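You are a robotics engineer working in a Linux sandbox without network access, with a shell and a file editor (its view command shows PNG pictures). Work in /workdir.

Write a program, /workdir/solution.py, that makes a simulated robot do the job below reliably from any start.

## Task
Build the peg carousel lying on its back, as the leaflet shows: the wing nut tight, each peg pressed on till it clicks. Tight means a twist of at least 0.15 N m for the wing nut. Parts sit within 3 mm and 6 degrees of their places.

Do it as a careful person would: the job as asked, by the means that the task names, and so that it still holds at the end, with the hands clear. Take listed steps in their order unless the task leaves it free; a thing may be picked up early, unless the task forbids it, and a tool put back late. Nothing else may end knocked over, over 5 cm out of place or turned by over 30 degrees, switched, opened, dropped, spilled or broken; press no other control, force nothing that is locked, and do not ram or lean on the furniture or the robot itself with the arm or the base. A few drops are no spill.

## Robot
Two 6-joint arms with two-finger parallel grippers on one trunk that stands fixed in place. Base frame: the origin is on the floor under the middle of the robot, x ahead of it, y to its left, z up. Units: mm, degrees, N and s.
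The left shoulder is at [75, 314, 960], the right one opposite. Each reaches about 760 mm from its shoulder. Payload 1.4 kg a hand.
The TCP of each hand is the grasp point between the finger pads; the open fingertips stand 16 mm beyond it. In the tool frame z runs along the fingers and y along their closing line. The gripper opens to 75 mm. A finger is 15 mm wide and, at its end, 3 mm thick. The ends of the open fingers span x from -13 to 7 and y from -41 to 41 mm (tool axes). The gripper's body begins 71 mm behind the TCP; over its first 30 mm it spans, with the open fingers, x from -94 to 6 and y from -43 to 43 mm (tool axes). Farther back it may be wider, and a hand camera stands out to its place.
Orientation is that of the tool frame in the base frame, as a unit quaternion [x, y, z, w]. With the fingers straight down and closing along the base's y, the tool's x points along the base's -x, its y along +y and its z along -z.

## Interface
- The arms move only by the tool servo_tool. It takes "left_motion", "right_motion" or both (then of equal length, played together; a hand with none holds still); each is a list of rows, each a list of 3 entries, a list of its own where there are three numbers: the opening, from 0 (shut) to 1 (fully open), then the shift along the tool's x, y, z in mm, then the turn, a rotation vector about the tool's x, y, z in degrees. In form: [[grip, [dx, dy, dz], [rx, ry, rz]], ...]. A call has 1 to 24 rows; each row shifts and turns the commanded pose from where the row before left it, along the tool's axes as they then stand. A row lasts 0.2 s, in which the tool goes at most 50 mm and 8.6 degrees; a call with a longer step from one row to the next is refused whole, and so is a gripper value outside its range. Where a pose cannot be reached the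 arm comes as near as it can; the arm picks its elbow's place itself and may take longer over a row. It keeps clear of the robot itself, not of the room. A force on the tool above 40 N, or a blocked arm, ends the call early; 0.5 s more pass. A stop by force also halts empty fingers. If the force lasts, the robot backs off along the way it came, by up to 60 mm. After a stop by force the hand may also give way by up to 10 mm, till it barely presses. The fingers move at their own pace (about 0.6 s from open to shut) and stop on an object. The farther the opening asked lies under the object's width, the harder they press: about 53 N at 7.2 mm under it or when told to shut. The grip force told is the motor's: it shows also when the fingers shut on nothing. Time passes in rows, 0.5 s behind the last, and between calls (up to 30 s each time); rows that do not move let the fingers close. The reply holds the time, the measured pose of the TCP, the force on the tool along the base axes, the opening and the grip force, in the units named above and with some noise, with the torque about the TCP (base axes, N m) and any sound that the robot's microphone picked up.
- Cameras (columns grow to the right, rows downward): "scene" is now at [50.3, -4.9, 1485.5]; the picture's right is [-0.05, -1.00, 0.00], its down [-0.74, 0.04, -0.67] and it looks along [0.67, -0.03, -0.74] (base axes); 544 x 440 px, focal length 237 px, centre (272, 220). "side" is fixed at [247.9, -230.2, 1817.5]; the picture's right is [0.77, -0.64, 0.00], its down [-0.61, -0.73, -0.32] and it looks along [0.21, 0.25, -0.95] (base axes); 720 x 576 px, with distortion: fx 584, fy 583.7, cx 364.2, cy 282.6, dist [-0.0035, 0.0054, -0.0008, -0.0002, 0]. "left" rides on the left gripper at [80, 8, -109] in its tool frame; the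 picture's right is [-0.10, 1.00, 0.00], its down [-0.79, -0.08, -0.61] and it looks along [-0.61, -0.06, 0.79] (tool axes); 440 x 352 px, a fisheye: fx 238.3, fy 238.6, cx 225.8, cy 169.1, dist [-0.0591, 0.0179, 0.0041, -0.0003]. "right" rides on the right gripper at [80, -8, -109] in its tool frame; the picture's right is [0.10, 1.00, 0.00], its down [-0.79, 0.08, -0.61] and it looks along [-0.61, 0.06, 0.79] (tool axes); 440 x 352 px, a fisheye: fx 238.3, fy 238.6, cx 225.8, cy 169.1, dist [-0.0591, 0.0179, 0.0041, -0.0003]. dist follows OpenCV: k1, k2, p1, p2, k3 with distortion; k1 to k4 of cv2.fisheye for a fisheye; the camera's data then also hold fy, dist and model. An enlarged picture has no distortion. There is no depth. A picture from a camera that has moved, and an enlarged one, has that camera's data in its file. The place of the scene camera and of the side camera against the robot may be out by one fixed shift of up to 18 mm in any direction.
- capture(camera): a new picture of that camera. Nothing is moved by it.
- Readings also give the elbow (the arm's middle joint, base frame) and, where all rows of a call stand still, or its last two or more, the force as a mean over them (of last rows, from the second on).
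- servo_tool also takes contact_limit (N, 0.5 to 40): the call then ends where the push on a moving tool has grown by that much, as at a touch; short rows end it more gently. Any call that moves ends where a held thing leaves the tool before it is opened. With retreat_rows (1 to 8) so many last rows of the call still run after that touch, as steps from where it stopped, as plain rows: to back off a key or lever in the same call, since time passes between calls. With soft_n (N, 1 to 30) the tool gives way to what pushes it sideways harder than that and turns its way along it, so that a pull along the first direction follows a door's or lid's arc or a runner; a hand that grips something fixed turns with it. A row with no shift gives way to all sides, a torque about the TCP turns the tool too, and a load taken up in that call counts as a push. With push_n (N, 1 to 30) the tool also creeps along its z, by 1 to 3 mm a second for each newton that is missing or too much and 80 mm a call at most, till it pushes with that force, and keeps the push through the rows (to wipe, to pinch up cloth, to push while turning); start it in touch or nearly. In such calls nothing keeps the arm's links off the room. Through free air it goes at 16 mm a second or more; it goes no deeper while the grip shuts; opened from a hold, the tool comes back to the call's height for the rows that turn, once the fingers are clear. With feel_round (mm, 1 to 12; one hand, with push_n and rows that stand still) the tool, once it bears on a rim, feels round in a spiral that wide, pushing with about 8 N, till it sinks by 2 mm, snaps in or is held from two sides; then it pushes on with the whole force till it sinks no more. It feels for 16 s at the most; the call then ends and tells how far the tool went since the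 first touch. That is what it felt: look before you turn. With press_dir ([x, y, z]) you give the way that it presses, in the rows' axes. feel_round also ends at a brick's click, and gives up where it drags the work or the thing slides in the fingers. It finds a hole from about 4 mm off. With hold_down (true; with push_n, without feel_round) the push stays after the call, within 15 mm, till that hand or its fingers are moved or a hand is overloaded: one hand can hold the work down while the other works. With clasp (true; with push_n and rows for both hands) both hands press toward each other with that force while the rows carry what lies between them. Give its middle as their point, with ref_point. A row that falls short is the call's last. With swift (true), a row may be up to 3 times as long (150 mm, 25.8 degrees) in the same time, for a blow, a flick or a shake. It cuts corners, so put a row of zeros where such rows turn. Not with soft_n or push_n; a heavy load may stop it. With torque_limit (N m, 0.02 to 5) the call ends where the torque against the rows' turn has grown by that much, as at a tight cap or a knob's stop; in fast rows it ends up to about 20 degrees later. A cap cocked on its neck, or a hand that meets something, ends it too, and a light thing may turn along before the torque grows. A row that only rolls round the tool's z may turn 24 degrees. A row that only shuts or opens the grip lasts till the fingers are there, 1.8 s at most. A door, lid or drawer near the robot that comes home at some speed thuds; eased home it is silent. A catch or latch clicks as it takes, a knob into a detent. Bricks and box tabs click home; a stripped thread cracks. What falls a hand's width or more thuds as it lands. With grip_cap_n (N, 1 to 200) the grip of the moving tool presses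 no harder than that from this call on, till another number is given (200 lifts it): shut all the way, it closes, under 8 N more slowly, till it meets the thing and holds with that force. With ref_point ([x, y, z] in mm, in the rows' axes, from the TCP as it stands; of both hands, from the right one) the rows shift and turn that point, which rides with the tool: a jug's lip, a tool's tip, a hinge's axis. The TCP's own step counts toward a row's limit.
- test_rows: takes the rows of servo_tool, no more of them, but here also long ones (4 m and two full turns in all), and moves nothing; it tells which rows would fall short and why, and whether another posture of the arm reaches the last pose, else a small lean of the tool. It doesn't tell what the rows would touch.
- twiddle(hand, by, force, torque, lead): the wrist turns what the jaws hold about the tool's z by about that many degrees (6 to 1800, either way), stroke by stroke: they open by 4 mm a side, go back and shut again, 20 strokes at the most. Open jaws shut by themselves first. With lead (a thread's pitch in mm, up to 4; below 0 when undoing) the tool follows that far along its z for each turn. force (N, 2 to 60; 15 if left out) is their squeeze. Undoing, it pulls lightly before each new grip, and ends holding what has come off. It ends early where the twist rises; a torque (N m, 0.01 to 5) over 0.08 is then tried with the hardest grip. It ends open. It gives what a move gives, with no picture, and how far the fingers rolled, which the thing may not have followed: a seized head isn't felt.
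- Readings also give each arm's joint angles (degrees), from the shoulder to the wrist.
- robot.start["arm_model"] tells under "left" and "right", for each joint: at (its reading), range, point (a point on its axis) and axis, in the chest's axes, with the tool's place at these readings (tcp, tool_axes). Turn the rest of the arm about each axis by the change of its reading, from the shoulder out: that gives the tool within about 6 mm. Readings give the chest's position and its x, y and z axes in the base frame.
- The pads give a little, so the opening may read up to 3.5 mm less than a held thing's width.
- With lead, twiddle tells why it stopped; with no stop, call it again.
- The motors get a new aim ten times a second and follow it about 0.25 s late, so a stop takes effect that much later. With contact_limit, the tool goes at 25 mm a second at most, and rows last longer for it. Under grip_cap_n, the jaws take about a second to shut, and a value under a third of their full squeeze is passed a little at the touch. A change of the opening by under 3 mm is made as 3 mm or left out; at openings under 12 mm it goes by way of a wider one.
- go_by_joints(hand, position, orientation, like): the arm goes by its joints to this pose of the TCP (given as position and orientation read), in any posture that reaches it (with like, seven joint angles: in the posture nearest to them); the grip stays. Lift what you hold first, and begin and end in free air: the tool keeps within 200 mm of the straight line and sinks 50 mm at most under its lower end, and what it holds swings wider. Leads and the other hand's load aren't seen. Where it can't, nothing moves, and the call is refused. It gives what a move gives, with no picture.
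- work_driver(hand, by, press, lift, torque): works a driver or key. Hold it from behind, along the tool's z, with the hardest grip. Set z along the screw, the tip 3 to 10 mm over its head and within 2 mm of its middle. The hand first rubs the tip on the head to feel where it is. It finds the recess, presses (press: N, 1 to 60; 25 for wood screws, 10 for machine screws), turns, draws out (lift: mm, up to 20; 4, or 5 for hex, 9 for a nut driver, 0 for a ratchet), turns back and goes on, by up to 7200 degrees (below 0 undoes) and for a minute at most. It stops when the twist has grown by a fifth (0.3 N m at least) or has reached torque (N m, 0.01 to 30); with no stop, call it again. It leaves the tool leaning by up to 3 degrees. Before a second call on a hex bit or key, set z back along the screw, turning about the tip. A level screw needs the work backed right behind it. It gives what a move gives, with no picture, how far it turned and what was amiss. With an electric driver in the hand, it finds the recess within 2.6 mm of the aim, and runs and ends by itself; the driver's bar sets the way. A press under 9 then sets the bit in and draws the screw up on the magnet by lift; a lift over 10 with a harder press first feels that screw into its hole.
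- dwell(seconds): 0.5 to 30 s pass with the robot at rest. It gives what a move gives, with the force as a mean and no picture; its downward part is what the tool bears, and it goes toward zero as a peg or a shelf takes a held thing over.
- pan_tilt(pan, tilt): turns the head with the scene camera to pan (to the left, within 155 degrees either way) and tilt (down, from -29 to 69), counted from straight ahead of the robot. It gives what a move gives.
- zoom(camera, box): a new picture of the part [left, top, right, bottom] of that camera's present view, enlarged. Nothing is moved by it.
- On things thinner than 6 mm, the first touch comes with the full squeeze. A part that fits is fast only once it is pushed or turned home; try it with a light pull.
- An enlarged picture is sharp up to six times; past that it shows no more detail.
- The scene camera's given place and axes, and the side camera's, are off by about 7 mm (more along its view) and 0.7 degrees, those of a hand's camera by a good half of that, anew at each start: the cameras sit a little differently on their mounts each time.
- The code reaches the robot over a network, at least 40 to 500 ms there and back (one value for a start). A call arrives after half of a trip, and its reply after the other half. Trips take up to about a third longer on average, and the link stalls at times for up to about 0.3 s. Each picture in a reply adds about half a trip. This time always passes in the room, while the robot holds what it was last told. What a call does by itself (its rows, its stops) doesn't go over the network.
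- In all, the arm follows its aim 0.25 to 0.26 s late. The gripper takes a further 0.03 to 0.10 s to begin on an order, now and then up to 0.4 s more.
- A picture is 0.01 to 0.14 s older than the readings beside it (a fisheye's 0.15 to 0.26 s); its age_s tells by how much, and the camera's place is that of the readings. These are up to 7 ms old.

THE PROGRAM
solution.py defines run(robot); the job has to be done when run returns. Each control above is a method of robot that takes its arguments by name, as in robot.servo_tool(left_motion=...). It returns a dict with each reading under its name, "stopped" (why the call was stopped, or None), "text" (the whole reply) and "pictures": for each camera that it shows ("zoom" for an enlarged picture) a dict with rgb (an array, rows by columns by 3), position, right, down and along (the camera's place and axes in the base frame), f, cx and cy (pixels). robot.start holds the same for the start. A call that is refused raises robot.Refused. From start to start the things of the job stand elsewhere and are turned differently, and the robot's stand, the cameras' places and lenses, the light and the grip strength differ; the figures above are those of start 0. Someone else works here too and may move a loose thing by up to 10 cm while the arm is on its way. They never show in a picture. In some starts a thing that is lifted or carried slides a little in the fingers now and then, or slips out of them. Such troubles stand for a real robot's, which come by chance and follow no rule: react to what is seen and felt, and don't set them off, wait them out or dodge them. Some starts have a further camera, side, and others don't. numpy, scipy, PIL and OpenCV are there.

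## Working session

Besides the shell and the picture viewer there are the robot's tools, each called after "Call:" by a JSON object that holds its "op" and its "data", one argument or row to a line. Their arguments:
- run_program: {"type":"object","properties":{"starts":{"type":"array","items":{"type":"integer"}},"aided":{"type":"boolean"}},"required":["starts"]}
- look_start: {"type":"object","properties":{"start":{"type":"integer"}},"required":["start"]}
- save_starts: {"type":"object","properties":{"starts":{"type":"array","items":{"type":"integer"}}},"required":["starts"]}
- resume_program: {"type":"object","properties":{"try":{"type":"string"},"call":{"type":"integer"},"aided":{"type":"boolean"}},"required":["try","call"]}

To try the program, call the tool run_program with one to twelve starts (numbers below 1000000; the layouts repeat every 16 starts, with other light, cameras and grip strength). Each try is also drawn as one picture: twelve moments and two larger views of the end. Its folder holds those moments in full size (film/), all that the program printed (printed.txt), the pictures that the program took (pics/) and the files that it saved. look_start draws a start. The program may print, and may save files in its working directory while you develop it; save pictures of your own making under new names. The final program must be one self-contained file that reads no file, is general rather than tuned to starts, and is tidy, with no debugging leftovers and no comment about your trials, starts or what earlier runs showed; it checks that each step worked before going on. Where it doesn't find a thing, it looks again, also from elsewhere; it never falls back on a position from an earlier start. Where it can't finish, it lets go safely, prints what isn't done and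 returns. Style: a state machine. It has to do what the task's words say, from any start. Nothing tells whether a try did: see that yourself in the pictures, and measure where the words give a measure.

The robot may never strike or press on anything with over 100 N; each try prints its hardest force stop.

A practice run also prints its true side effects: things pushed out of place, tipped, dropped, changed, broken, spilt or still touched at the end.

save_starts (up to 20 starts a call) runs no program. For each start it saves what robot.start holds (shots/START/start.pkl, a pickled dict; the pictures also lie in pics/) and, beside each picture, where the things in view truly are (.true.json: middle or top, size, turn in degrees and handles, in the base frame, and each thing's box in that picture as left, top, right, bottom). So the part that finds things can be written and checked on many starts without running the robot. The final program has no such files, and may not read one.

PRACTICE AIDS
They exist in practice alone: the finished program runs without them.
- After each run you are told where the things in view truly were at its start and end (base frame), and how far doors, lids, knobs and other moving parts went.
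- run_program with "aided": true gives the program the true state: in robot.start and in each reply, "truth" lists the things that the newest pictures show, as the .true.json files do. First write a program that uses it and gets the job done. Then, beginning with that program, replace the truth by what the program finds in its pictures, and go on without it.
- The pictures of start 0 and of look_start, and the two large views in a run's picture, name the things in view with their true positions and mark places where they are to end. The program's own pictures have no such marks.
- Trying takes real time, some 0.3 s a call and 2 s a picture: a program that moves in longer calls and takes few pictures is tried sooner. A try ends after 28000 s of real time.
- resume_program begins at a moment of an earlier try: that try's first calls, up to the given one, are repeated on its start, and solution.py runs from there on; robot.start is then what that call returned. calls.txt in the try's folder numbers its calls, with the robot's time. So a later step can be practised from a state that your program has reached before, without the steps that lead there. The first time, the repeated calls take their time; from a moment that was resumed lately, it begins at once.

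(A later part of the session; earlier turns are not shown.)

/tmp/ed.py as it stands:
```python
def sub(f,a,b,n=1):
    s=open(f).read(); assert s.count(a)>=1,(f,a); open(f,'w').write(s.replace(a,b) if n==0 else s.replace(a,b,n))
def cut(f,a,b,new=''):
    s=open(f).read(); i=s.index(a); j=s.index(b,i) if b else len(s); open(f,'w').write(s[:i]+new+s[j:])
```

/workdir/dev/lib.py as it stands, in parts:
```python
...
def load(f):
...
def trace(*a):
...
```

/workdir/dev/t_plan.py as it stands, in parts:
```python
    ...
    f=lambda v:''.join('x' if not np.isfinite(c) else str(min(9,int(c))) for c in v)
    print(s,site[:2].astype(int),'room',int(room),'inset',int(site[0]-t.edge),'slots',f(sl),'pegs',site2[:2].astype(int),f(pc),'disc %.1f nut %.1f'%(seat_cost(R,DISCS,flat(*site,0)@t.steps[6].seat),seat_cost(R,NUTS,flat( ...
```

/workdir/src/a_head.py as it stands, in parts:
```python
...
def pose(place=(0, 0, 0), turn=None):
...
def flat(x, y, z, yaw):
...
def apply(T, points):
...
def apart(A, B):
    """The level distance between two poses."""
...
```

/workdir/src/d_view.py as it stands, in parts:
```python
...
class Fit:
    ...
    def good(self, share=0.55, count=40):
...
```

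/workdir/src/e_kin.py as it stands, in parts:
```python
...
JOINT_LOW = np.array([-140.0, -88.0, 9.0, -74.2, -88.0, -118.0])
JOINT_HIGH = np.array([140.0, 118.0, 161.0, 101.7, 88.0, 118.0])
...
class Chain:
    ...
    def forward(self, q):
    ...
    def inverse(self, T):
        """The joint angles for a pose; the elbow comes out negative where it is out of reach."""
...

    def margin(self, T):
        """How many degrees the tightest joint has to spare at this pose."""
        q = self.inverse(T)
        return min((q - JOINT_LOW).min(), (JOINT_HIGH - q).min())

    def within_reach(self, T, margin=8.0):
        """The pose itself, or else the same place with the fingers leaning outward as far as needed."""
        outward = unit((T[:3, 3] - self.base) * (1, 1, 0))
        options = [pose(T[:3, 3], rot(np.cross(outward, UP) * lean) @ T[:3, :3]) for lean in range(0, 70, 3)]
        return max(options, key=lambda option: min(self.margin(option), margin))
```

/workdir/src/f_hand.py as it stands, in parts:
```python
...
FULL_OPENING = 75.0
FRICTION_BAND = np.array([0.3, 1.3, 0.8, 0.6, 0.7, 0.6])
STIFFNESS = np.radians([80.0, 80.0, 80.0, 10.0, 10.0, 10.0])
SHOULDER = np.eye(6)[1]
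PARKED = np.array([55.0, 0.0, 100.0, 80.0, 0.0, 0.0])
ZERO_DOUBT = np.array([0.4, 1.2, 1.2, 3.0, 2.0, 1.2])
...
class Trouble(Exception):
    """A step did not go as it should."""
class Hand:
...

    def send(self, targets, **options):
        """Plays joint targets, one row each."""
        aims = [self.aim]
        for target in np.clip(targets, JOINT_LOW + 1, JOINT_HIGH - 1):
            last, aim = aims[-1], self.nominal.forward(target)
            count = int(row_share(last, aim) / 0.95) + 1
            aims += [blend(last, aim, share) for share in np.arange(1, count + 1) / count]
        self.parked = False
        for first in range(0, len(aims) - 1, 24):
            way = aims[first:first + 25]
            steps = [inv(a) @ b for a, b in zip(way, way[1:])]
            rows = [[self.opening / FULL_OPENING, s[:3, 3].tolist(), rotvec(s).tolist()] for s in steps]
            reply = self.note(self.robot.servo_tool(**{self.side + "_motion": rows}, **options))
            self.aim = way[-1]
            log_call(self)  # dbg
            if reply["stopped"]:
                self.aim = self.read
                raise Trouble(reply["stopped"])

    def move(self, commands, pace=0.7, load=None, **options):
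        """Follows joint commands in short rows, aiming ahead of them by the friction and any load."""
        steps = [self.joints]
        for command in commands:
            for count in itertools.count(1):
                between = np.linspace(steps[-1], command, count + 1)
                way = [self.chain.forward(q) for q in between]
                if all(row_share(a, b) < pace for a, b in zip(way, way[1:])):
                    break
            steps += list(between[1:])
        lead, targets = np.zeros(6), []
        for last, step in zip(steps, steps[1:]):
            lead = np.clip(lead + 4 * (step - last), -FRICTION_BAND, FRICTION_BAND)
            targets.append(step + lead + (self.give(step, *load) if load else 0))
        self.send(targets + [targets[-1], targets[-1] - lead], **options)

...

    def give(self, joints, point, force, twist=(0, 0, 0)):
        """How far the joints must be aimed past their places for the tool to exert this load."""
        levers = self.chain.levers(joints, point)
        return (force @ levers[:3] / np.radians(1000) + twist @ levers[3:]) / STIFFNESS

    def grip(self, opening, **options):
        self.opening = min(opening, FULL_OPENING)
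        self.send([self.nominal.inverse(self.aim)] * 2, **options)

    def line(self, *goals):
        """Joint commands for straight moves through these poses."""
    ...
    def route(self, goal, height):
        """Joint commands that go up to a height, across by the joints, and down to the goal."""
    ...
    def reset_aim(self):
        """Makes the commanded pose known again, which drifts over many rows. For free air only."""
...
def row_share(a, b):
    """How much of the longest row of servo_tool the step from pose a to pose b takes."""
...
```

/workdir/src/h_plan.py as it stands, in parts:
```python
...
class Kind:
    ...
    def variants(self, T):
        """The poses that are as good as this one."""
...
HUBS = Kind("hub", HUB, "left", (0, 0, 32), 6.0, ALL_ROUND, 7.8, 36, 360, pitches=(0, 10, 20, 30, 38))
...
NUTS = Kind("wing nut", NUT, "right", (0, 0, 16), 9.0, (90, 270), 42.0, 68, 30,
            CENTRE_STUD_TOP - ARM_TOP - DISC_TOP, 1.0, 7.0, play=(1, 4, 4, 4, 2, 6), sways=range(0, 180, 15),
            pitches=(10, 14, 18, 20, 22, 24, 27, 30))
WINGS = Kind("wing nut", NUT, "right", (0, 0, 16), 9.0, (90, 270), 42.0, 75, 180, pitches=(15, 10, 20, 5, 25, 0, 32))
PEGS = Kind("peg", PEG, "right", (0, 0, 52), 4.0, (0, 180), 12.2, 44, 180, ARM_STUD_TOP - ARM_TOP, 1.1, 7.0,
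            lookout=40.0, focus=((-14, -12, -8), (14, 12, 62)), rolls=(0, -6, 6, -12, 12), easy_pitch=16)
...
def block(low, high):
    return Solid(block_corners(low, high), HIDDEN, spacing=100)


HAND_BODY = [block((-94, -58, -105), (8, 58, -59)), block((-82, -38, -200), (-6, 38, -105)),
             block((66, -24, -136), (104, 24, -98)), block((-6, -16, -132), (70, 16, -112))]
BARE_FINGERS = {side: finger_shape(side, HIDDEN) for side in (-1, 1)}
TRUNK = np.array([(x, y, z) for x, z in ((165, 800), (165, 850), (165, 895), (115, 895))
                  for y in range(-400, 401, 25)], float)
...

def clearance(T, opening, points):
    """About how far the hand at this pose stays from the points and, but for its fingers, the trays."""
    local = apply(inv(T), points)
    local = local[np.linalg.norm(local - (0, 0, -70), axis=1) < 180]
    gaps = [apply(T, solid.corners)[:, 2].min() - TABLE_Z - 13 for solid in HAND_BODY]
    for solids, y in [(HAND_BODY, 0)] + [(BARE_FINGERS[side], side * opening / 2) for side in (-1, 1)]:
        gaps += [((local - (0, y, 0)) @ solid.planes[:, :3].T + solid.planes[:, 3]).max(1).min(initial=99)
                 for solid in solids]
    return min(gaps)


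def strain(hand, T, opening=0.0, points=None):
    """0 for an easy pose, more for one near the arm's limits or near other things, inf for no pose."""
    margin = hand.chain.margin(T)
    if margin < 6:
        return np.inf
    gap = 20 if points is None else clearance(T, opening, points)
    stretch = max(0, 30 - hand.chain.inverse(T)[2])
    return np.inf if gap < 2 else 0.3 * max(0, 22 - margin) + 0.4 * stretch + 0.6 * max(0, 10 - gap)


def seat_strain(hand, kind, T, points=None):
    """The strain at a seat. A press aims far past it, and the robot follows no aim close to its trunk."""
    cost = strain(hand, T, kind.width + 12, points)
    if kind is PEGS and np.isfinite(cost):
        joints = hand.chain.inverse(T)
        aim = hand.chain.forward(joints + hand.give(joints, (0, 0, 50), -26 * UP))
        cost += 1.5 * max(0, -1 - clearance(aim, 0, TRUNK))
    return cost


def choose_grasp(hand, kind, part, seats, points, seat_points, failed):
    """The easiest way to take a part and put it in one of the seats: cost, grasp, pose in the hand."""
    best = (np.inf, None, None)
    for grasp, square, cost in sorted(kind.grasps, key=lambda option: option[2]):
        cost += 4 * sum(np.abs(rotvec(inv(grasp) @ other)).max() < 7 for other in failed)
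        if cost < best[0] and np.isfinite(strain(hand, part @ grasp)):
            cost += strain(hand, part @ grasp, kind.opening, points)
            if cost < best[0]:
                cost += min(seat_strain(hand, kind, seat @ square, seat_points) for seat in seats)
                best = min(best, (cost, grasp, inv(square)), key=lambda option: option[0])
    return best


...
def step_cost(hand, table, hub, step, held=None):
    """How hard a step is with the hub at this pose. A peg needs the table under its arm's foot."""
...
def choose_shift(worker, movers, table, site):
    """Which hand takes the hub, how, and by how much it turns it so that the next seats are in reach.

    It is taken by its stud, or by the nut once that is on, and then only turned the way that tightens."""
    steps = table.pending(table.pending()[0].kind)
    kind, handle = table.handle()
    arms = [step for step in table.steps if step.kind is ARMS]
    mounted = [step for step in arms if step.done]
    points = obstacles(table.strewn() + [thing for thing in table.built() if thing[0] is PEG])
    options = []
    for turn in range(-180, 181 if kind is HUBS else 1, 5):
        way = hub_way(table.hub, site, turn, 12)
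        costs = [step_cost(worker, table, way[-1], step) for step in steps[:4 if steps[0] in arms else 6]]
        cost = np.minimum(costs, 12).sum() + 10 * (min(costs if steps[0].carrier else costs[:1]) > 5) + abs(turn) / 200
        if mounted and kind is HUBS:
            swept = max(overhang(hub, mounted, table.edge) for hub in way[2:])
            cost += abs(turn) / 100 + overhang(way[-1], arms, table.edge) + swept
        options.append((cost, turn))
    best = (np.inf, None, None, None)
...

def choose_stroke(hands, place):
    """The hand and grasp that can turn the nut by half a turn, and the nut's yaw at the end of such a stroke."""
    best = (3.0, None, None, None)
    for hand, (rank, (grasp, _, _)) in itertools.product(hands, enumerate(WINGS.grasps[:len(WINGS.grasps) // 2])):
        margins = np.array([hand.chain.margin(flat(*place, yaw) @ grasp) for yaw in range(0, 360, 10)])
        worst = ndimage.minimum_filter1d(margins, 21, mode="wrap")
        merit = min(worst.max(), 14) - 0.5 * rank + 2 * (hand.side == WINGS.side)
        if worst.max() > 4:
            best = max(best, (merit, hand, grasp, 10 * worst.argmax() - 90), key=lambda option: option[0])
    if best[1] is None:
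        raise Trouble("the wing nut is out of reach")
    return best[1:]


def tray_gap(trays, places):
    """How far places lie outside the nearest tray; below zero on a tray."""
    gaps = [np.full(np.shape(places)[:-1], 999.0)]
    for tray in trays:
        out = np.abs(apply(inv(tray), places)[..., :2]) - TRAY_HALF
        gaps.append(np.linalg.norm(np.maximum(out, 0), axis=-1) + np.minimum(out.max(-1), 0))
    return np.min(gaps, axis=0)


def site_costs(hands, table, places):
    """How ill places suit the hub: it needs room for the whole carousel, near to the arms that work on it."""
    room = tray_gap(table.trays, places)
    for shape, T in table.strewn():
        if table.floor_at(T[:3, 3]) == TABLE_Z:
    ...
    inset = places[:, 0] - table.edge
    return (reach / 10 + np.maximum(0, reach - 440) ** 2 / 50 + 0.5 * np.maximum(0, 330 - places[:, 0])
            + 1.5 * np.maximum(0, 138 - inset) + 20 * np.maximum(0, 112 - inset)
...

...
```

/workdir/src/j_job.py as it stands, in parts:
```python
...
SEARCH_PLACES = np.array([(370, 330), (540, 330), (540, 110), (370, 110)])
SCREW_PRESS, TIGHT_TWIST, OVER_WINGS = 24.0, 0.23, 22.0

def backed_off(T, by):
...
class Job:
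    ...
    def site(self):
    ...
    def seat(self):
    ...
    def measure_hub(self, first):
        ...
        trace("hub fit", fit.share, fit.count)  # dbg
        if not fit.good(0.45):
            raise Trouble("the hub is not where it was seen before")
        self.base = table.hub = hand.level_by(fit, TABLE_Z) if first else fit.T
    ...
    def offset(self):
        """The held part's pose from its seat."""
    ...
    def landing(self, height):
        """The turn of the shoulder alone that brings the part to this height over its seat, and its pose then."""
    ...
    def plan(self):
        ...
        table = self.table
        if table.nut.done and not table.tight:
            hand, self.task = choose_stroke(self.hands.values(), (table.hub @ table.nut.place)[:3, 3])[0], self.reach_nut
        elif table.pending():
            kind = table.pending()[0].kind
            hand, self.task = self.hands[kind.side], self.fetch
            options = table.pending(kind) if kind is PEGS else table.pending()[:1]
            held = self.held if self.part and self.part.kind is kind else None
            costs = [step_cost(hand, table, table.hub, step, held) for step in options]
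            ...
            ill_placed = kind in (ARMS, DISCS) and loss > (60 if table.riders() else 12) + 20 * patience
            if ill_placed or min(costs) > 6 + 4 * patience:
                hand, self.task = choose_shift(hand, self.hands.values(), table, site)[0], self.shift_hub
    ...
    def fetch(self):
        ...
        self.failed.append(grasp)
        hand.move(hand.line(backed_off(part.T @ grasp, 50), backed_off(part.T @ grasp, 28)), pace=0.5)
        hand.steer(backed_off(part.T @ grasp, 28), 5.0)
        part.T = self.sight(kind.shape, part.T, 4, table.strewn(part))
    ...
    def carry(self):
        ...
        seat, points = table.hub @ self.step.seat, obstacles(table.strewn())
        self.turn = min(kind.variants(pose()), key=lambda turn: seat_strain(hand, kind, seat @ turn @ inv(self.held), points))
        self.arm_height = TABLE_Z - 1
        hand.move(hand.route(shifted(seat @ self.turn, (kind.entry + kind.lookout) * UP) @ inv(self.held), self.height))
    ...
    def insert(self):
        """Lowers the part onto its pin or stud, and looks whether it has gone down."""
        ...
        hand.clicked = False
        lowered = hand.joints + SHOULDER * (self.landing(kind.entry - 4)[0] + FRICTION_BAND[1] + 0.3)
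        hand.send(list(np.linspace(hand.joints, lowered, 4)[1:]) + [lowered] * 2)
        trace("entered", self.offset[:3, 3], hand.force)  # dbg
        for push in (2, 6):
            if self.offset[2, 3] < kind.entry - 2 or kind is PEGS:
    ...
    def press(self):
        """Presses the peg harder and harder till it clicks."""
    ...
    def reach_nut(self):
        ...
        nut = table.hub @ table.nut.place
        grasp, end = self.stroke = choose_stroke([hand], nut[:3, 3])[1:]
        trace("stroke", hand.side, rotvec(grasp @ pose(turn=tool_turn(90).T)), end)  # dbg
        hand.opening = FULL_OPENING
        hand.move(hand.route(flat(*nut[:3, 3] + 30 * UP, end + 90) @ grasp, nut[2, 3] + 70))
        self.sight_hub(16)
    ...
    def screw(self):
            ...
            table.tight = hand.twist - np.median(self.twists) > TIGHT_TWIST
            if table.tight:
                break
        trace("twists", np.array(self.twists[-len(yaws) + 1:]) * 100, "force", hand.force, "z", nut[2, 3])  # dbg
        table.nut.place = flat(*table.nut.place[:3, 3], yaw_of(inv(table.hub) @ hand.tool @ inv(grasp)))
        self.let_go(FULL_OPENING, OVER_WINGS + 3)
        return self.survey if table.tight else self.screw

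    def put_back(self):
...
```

```bash
cd /workdir && cat > /tmp/e.py <<'E'
import sys; sys.path.insert(0,'tools')
from ed import *
K,H,P,J='src/e_kin.py','src/f_hand.py','src/h_plan.py','src/j_job.py'
sub(K,'''    def margin(self, T):
        """How many degrees the tightest joint has to spare at this pose."""
        q = self.inverse(T)
        return min((q - JOINT_LOW).min(), (JOINT_HIGH - q).min())
''','''    def margin(self, T, joints=slice(None)):
        """How many degrees the tightest joint has to spare at this pose."""
        q = self.inverse(T)
        return np.minimum(q - JOINT_LOW, JOINT_HIGH - q)[joints].min()
''')
sub(K,'min(self.margin(option), margin))\n','''min(self.margin(option, slice(1, 4)), margin))


def limited(q):
    """Joint angles within their ranges; an arm stretched too far draws in without sinking."""
    bend = max(0.0, JOINT_LOW[2] + 1 - q[2]) * np.array([0, -0.49, 1, -0.51, 0, 0])
    return np.clip(q + bend, JOINT_LOW + 1, JOINT_HIGH - 1)
''')
sub(H,'''        for target in np.clip(targets, JOINT_LOW + 1, JOINT_HIGH - 1):
            last, aim = aims[-1], self.nominal.forward(target)''','''        for target in targets:
            last, aim = aims[-1], self.nominal.forward(limited(target))''')
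sub(H,'''                raise Trouble(reply["stopped"])
''','''                raise Trouble(reply["stopped"])
            if np.any(np.abs(self.nominal.inverse(self.aim) - self.joints) > MOST_LAG):
                self.aim = self.read
                self.reset_aim()
                raise Trouble("the arm does not follow its aim")
''')
sub(H,'SHOULDER = np.eye(6)[1]\n','MOST_LAG = np.array([6.0, 22.0, 22.0, 30.0, 14.0, 9.0])\nSHOULDER = np.eye(6)[1]\n')
sub(H,'''    def grip(self, opening, **options):
        self.opening = min(opening, FULL_OPENING)
        self.send([self.nominal.inverse(self.aim)] * 2, **options)
''','''    def pressing(self, T, point, force):
        """The pose to aim at for a point of the tool to press down with this force."""
        joints = self.chain.inverse(T)
        return self.chain.forward(joints + self.give(joints, point, -force * UP))

    def grip(self, opening):
        self.opening = min(opening, FULL_OPENING)
        self.send([self.nominal.inverse(self.aim)] * 2)
''')
sub(H,'def send(self, targets, **options):','def send(self, targets):')
sub(H,'rows}, **options))','rows}))')
sub(H,'load=None, **options):','load=None):')
sub(H,'targets[-1] - lead], **options)','targets[-1] - lead])')
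sub(H,'''    def give(self, joints, point, force, twist=(0, 0, 0)):
        """How far the joints must be aimed past their places for the tool to exert this load."""
        levers = self.chain.levers(joints, point)
        return (force @ levers[:3] / np.radians(1000) + twist @ levers[3:]) / STIFFNESS
''','''    def give(self, joints, point, force):
        """How far the joints must be aimed past their places for a point of the tool to exert this force."""
        return force @ self.chain.levers(joints, point)[:3] / np.radians(1000) / STIFFNESS
''')
sub(P,'HIDDEN, spacing=100)','HIDDEN, spacing=16)')
cut(P,'TRUNK = np.array','def clearance','''HAND_POINTS = np.vstack([solid.edges[:, 0] for solid in HAND_BODY] + [OPEN_FINGERS.outline])
TRUNK_FRONT, TRUNK_TOP = 165.0, 863.0
PEG_PRESS, SCREW_PRESS = 26.0, 24.0


def trunk_gap(T):
    """How far the hand stays from the robot's trunk. The robot follows no aim that lies inside it."""
    points = apply(T, HAND_POINTS)
    return np.maximum(points[:, 0] - TRUNK_FRONT, points[:, 2] - TRUNK_TOP).min()


def obstacles(things):
    return np.vstack([np.zeros((0, 3))] + [apply(T, shape.outline) for shape, T in things])


''')
sub(P,'''    gap = 20 if points is None else clearance(T, opening, points)
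''','''    gap = min(trunk_gap(T) - 8, 20 if points is None else clearance(T, opening, points))
''')
cut(P,'def seat_strain','def choose_grasp','''def seat_strain(hand, kind, T, points=None):
    """The strain at a seat. A peg needs reach to spare, and room for the aim of its press."""
    cost = strain(hand, T, kind.width + 12, points)
    if kind is PEGS and np.isfinite(cost):
        cost += 0.4 * max(0, 35 - hand.chain.inverse(T)[2])
        cost += 0.8 * max(0, 14 - trunk_gap(hand.pressing(T, (0, 0, 50), PEG_PRESS)))
    return cost


''')
sub(P,"for turn in range(-180, 181 if kind is HUBS else 1, 5):","for turn in range(-180, 181, 5) if kind is HUBS else range(-180 * table.tight, 1, 5):")
cut(P,'def choose_stroke','def tray_gap','''def choose_stroke(hands, place):
    """The hand and grasp that can turn the nut by half a turn, and the nut's yaw at the end of such a stroke."""
    def margin(hand, T):
        return min(hand.chain.margin(T), trunk_gap(hand.pressing(T, (0, 0, 25), SCREW_PRESS)) - 16)

    best = (3.0, None, None, None)
    for hand, (rank, (grasp, _, _)) in itertools.product(hands, enumerate(WINGS.grasps[:len(WINGS.grasps) // 2])):
        margins = [margin(hand, flat(*place, yaw) @ grasp) for yaw in range(0, 360, 10)]
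        worst = ndimage.minimum_filter1d(margins, 21, mode="wrap")
        merit = min(worst.max(), 14) - 0.5 * rank + 2 * (hand.side == WINGS.side)
        if worst.max() > 4:
            best = max(best, (merit, hand, grasp, 10 * worst.argmax() - 90), key=lambda option: option[0])
    return best[1:]


''')
sub(P,"0.5 * np.maximum(0, 330 - places[:, 0])","1.0 * np.maximum(0, 350 - places[:, 0])")
sub(J,'SCREW_PRESS, TIGHT_TWIST, OVER_WINGS = 24.0, 0.23, 22.0','TIGHT_TWIST, OVER_WINGS, MOST_CREEP = 0.23, 22.0, 15.0')
sub(J,'''        if table.nut.done and not table.tight:
            hand, self.task = choose_stroke(self.hands.values(), (table.hub @ table.nut.place)[:3, 3])[0], self.reach_nut
''','''        if table.nut.done and not table.tight:
            self.step, self.task = table.nut, self.reach_nut
            hand = choose_stroke(self.hands.values(), (table.hub @ table.nut.place)[:3, 3])[0]
            if hand is None:
                worker = self.hands[NUTS.side]
                hand, self.task = choose_shift(worker, self.hands.values(), table, self.site()[0])[0], self.shift_hub
''')
sub(J,'''            if ill_placed or min(costs)''','''            if (ill_placed and apart(pose(site), table.hub) > 10) or min(costs)''')
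sub(J,'''        hand.move(hand.line(backed_off(part.T @ grasp, 50), backed_off(part.T @ grasp, 28)), pace=0.5)
''','''        if row_share(hand.tool, backed_off(part.T @ grasp, 50)) > 2.5:
            hand.move(hand.route(backed_off(part.T @ grasp, 50), self.height))
        hand.move(hand.line(backed_off(part.T @ grasp, 50), backed_off(part.T @ grasp, 28)), pace=0.5)
''')
sub(J,'''        self.turn = min(kind.variants(pose()), key=lambda turn: seat_strain(hand, kind, seat @ turn @ inv(self.held), points))
''','''        if step_cost(hand, table, table.hub, self.step, self.held) > 16 + 4 * self.shifts:
            return self.plan
        self.turn = min(kind.variants(pose()), key=lambda turn: [
            seat_strain(hand, kind, seat @ turn @ inv(self.held), near) for near in (points, None)])
''')
sub(J,'''        lowered = hand.joints + SHOULDER * (self.landing(kind.entry - 4)[0] + FRICTION_BAND[1] + 0.3)
        hand.send(list(np.linspace(hand.joints, lowered, 4)[1:]) + [lowered] * 2)
        trace("entered", self.offset[:3, 3], hand.force)  # dbg
''','''        aim = hand.joints
        for turn in (self.landing(kind.entry - 4)[0] + FRICTION_BAND[1] + 0.3, 0.7, 0.7):
            if self.offset[2, 3] > kind.entry - 2:
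                hand.send([aim + SHOULDER * turn * share for share in (1 / 3, 2 / 3, 1, 1, 1)])
                aim = aim + SHOULDER * turn
                trace("entered", self.offset[:3, 3], hand.force)  # dbg
''')
sub(J,'''        if not fit.good(0.45):
            raise Trouble("the hub is not''','''        if not fit.good(0.38):
            raise Trouble("the hub is not''')
sub(J,'''        grasp, end = self.stroke = choose_stroke([hand], nut[:3, 3])[1:]
''','''        grasp, end = self.stroke = choose_stroke([hand], nut[:3, 3])[1:]
        if grasp is None:
            return self.plan
''')
sub(J,'''        return self.survey if table.tight else self.screw
''','''        if table.tight:
            return self.survey
        return self.screw if apart(nut, pose(self.home)) < MOST_CREEP else self.plan
''')
E
python /tmp/e.py; sed -i "s/^    print(s,site/    ch=choose_stroke([L,R],site+27*UP); print(ch[0] and (ch[0].side[0],int(angle_between(-UP,ch[1][:3,2]).round())),end=' ')\n    print(s,site/" dev/t_plan.py; grep -n "class FakeHand" -A8 dev/truth.py; python dev/t_plan.py
```

```text
15:class FakeHand:
16-    def __init__(s,st,side): s.chain=Chain(st['arm_model'][side]['point'][0]); s.side=side
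17-    give=Hand.give
18-EDGES=dict(zip(range(16),(325,250,280,335,335,322,320,168,222,313,235,322,278,233,318,277)))Traceback (most recent call last):
  File "/workdir/dev/t_plan.py", line 13, in <module>
    pc=[seat_cost(R,PEGS,flat(*site2,a)@pose((117,0,ARM_TOP))) for a in range(-180,180,10)]
        ~~~~~~~~~^^^^^^^^^^^^^^^^^^^^^^^^^^^^^^^^^^^^^^^^^^^^^
  File "/workdir/src/h_plan.py", line 131, in seat_cost
    best = min(best, cost + seat_strain(hand, kind, seat @ square))
                            ~~~~~~~~~~~^^^^^^^^^^^^^^^^^^^^^^^^^^^
  File "/workdir/src/h_plan.py", line 107, in seat_strain
    cost += 0.8 * max(0, 14 - trunk_gap(hand.pressing(T, (0, 0, 50), PEG_PRESS)))
                                        ^^^^^^^^^^^^^
AttributeError: 'FakeHand' object has no attribute 'pressing'
```

```bash
cd /workdir && sed -i 's/    give=Hand.give/    give=Hand.give; pressing=Hand.pressing/' dev/truth.py && time python dev/t_plan.py
```

```text
('l', 15) 0 [438  63] room 137 inset 113 slots xxx2000000000000000000000014xxxxxxxx pegs [438  63] 000000000000499xxxxxxxxxxxxxxxx99100 disc 0.9 nut 1.5
('r', 15) 1 [390   0] room 187 inset 140 slots xx2000000000000000000000014xxxxxxxxx pegs [390 -18] 994000000000000011368999863110000149 disc 0.0 nut 1.0
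('r', 15) 2 [399 -87] room 145 inset 119 slots x4101222222222222222221003xxxxxxxxxx pegs [ 420 -114] 000000000000000001111111110000000000 disc 0.0 nut 1.0
('r', 15) 3 [447  15] room 145 inset 112 slots xxx100000111111111111000002xxxxxxxxx pegs [447  15] 000000000000019999999999999999900000 disc 0.0 nut 1.0
('r', 15) 4 [447 -48] room 145 inset 112 slots xx3004222222222222222224014xxxxxxxxx pegs [471 -75] 000000000000013999999999999921000000 disc 0.0 nut 1.0
('r', 15) 5 [441   0] room 170 inset 119 slots xx4100001111111111111000003xxxxxxxxx pegs [459 -27] 000000000000019999999999999998100000 disc 0.0 nut 1.0
('r', 15) 6 [432 -87] room 146 inset 112 slots xx23xx6333222222223337xx13xxxxxxxxxx pegs [ 459 -111] 000000000000001147999999851100000000 disc 0.0 nut 1.0
('r', 10) 7 [351   0] room 287 inset 183 slots x4100000000000000000000001xxxxxxxxxx pegs [ 351 -117] 000000000000000000000000000000039973 disc 0.0 nut 1.0
('r', 15) 8 [360  66] room 146 inset 138 slots xx3000000000000000000000002xxxxxxxxx pegs [360  66] 999930000000000159999999999999719999 disc 0.0 nut 1.0
('r', 15) 9 [441   0] room 227 inset 128 slots xx4100001111111111111000003xxxxxxxxx pegs [450 -60] 000000000000001399999999999610000000 disc 0.0 nut 1.0
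('r', 15) 10 [372  36] room 164 inset 137 slots xx3000000000000000000000003xxxxxxxxx pegs [372  36] 999700000000000017999999999982103999 disc 0.0 nut 1.0
('r', 15) 11 [441   0] room 223 inset 119 slots xx4100001111111111111000003xxxxxxxxx pegs [459 -57] 000000000000001899999999999931000000 disc 0.0 nut 1.0
('r', 15) 12 [417   0] room 168 inset 139 slots xx3000000001111111000000003xxxxxxxxx pegs [417  -9] 000000000000000179999999999961000000 disc 0.0 nut 1.0
('r', 15) 13 [372  36] room 155 inset 139 slots xx3000000000000000000000003xxxxxxxxx pegs [372  36] 999700000000000017999999999982103999 disc 0.0 nut 1.0
('r', 15) 14 [441   0] room 238 inset 123 slots xx4100001111111111111000003xxxxxxxxx pegs [456 -69] 000000000000001499999999999510000000 disc 0.0 nut 1.0
('r', 15) 15 [390 -96] room 140 inset 113 slots x4001222222222222222221014xxxxxxxxxx pegs [417 -96] 000000000000000001111111110000000000 disc 0.0 nut 1.0
real	0m8.022s
user	0m7.960s
sys	0m0.098s
```

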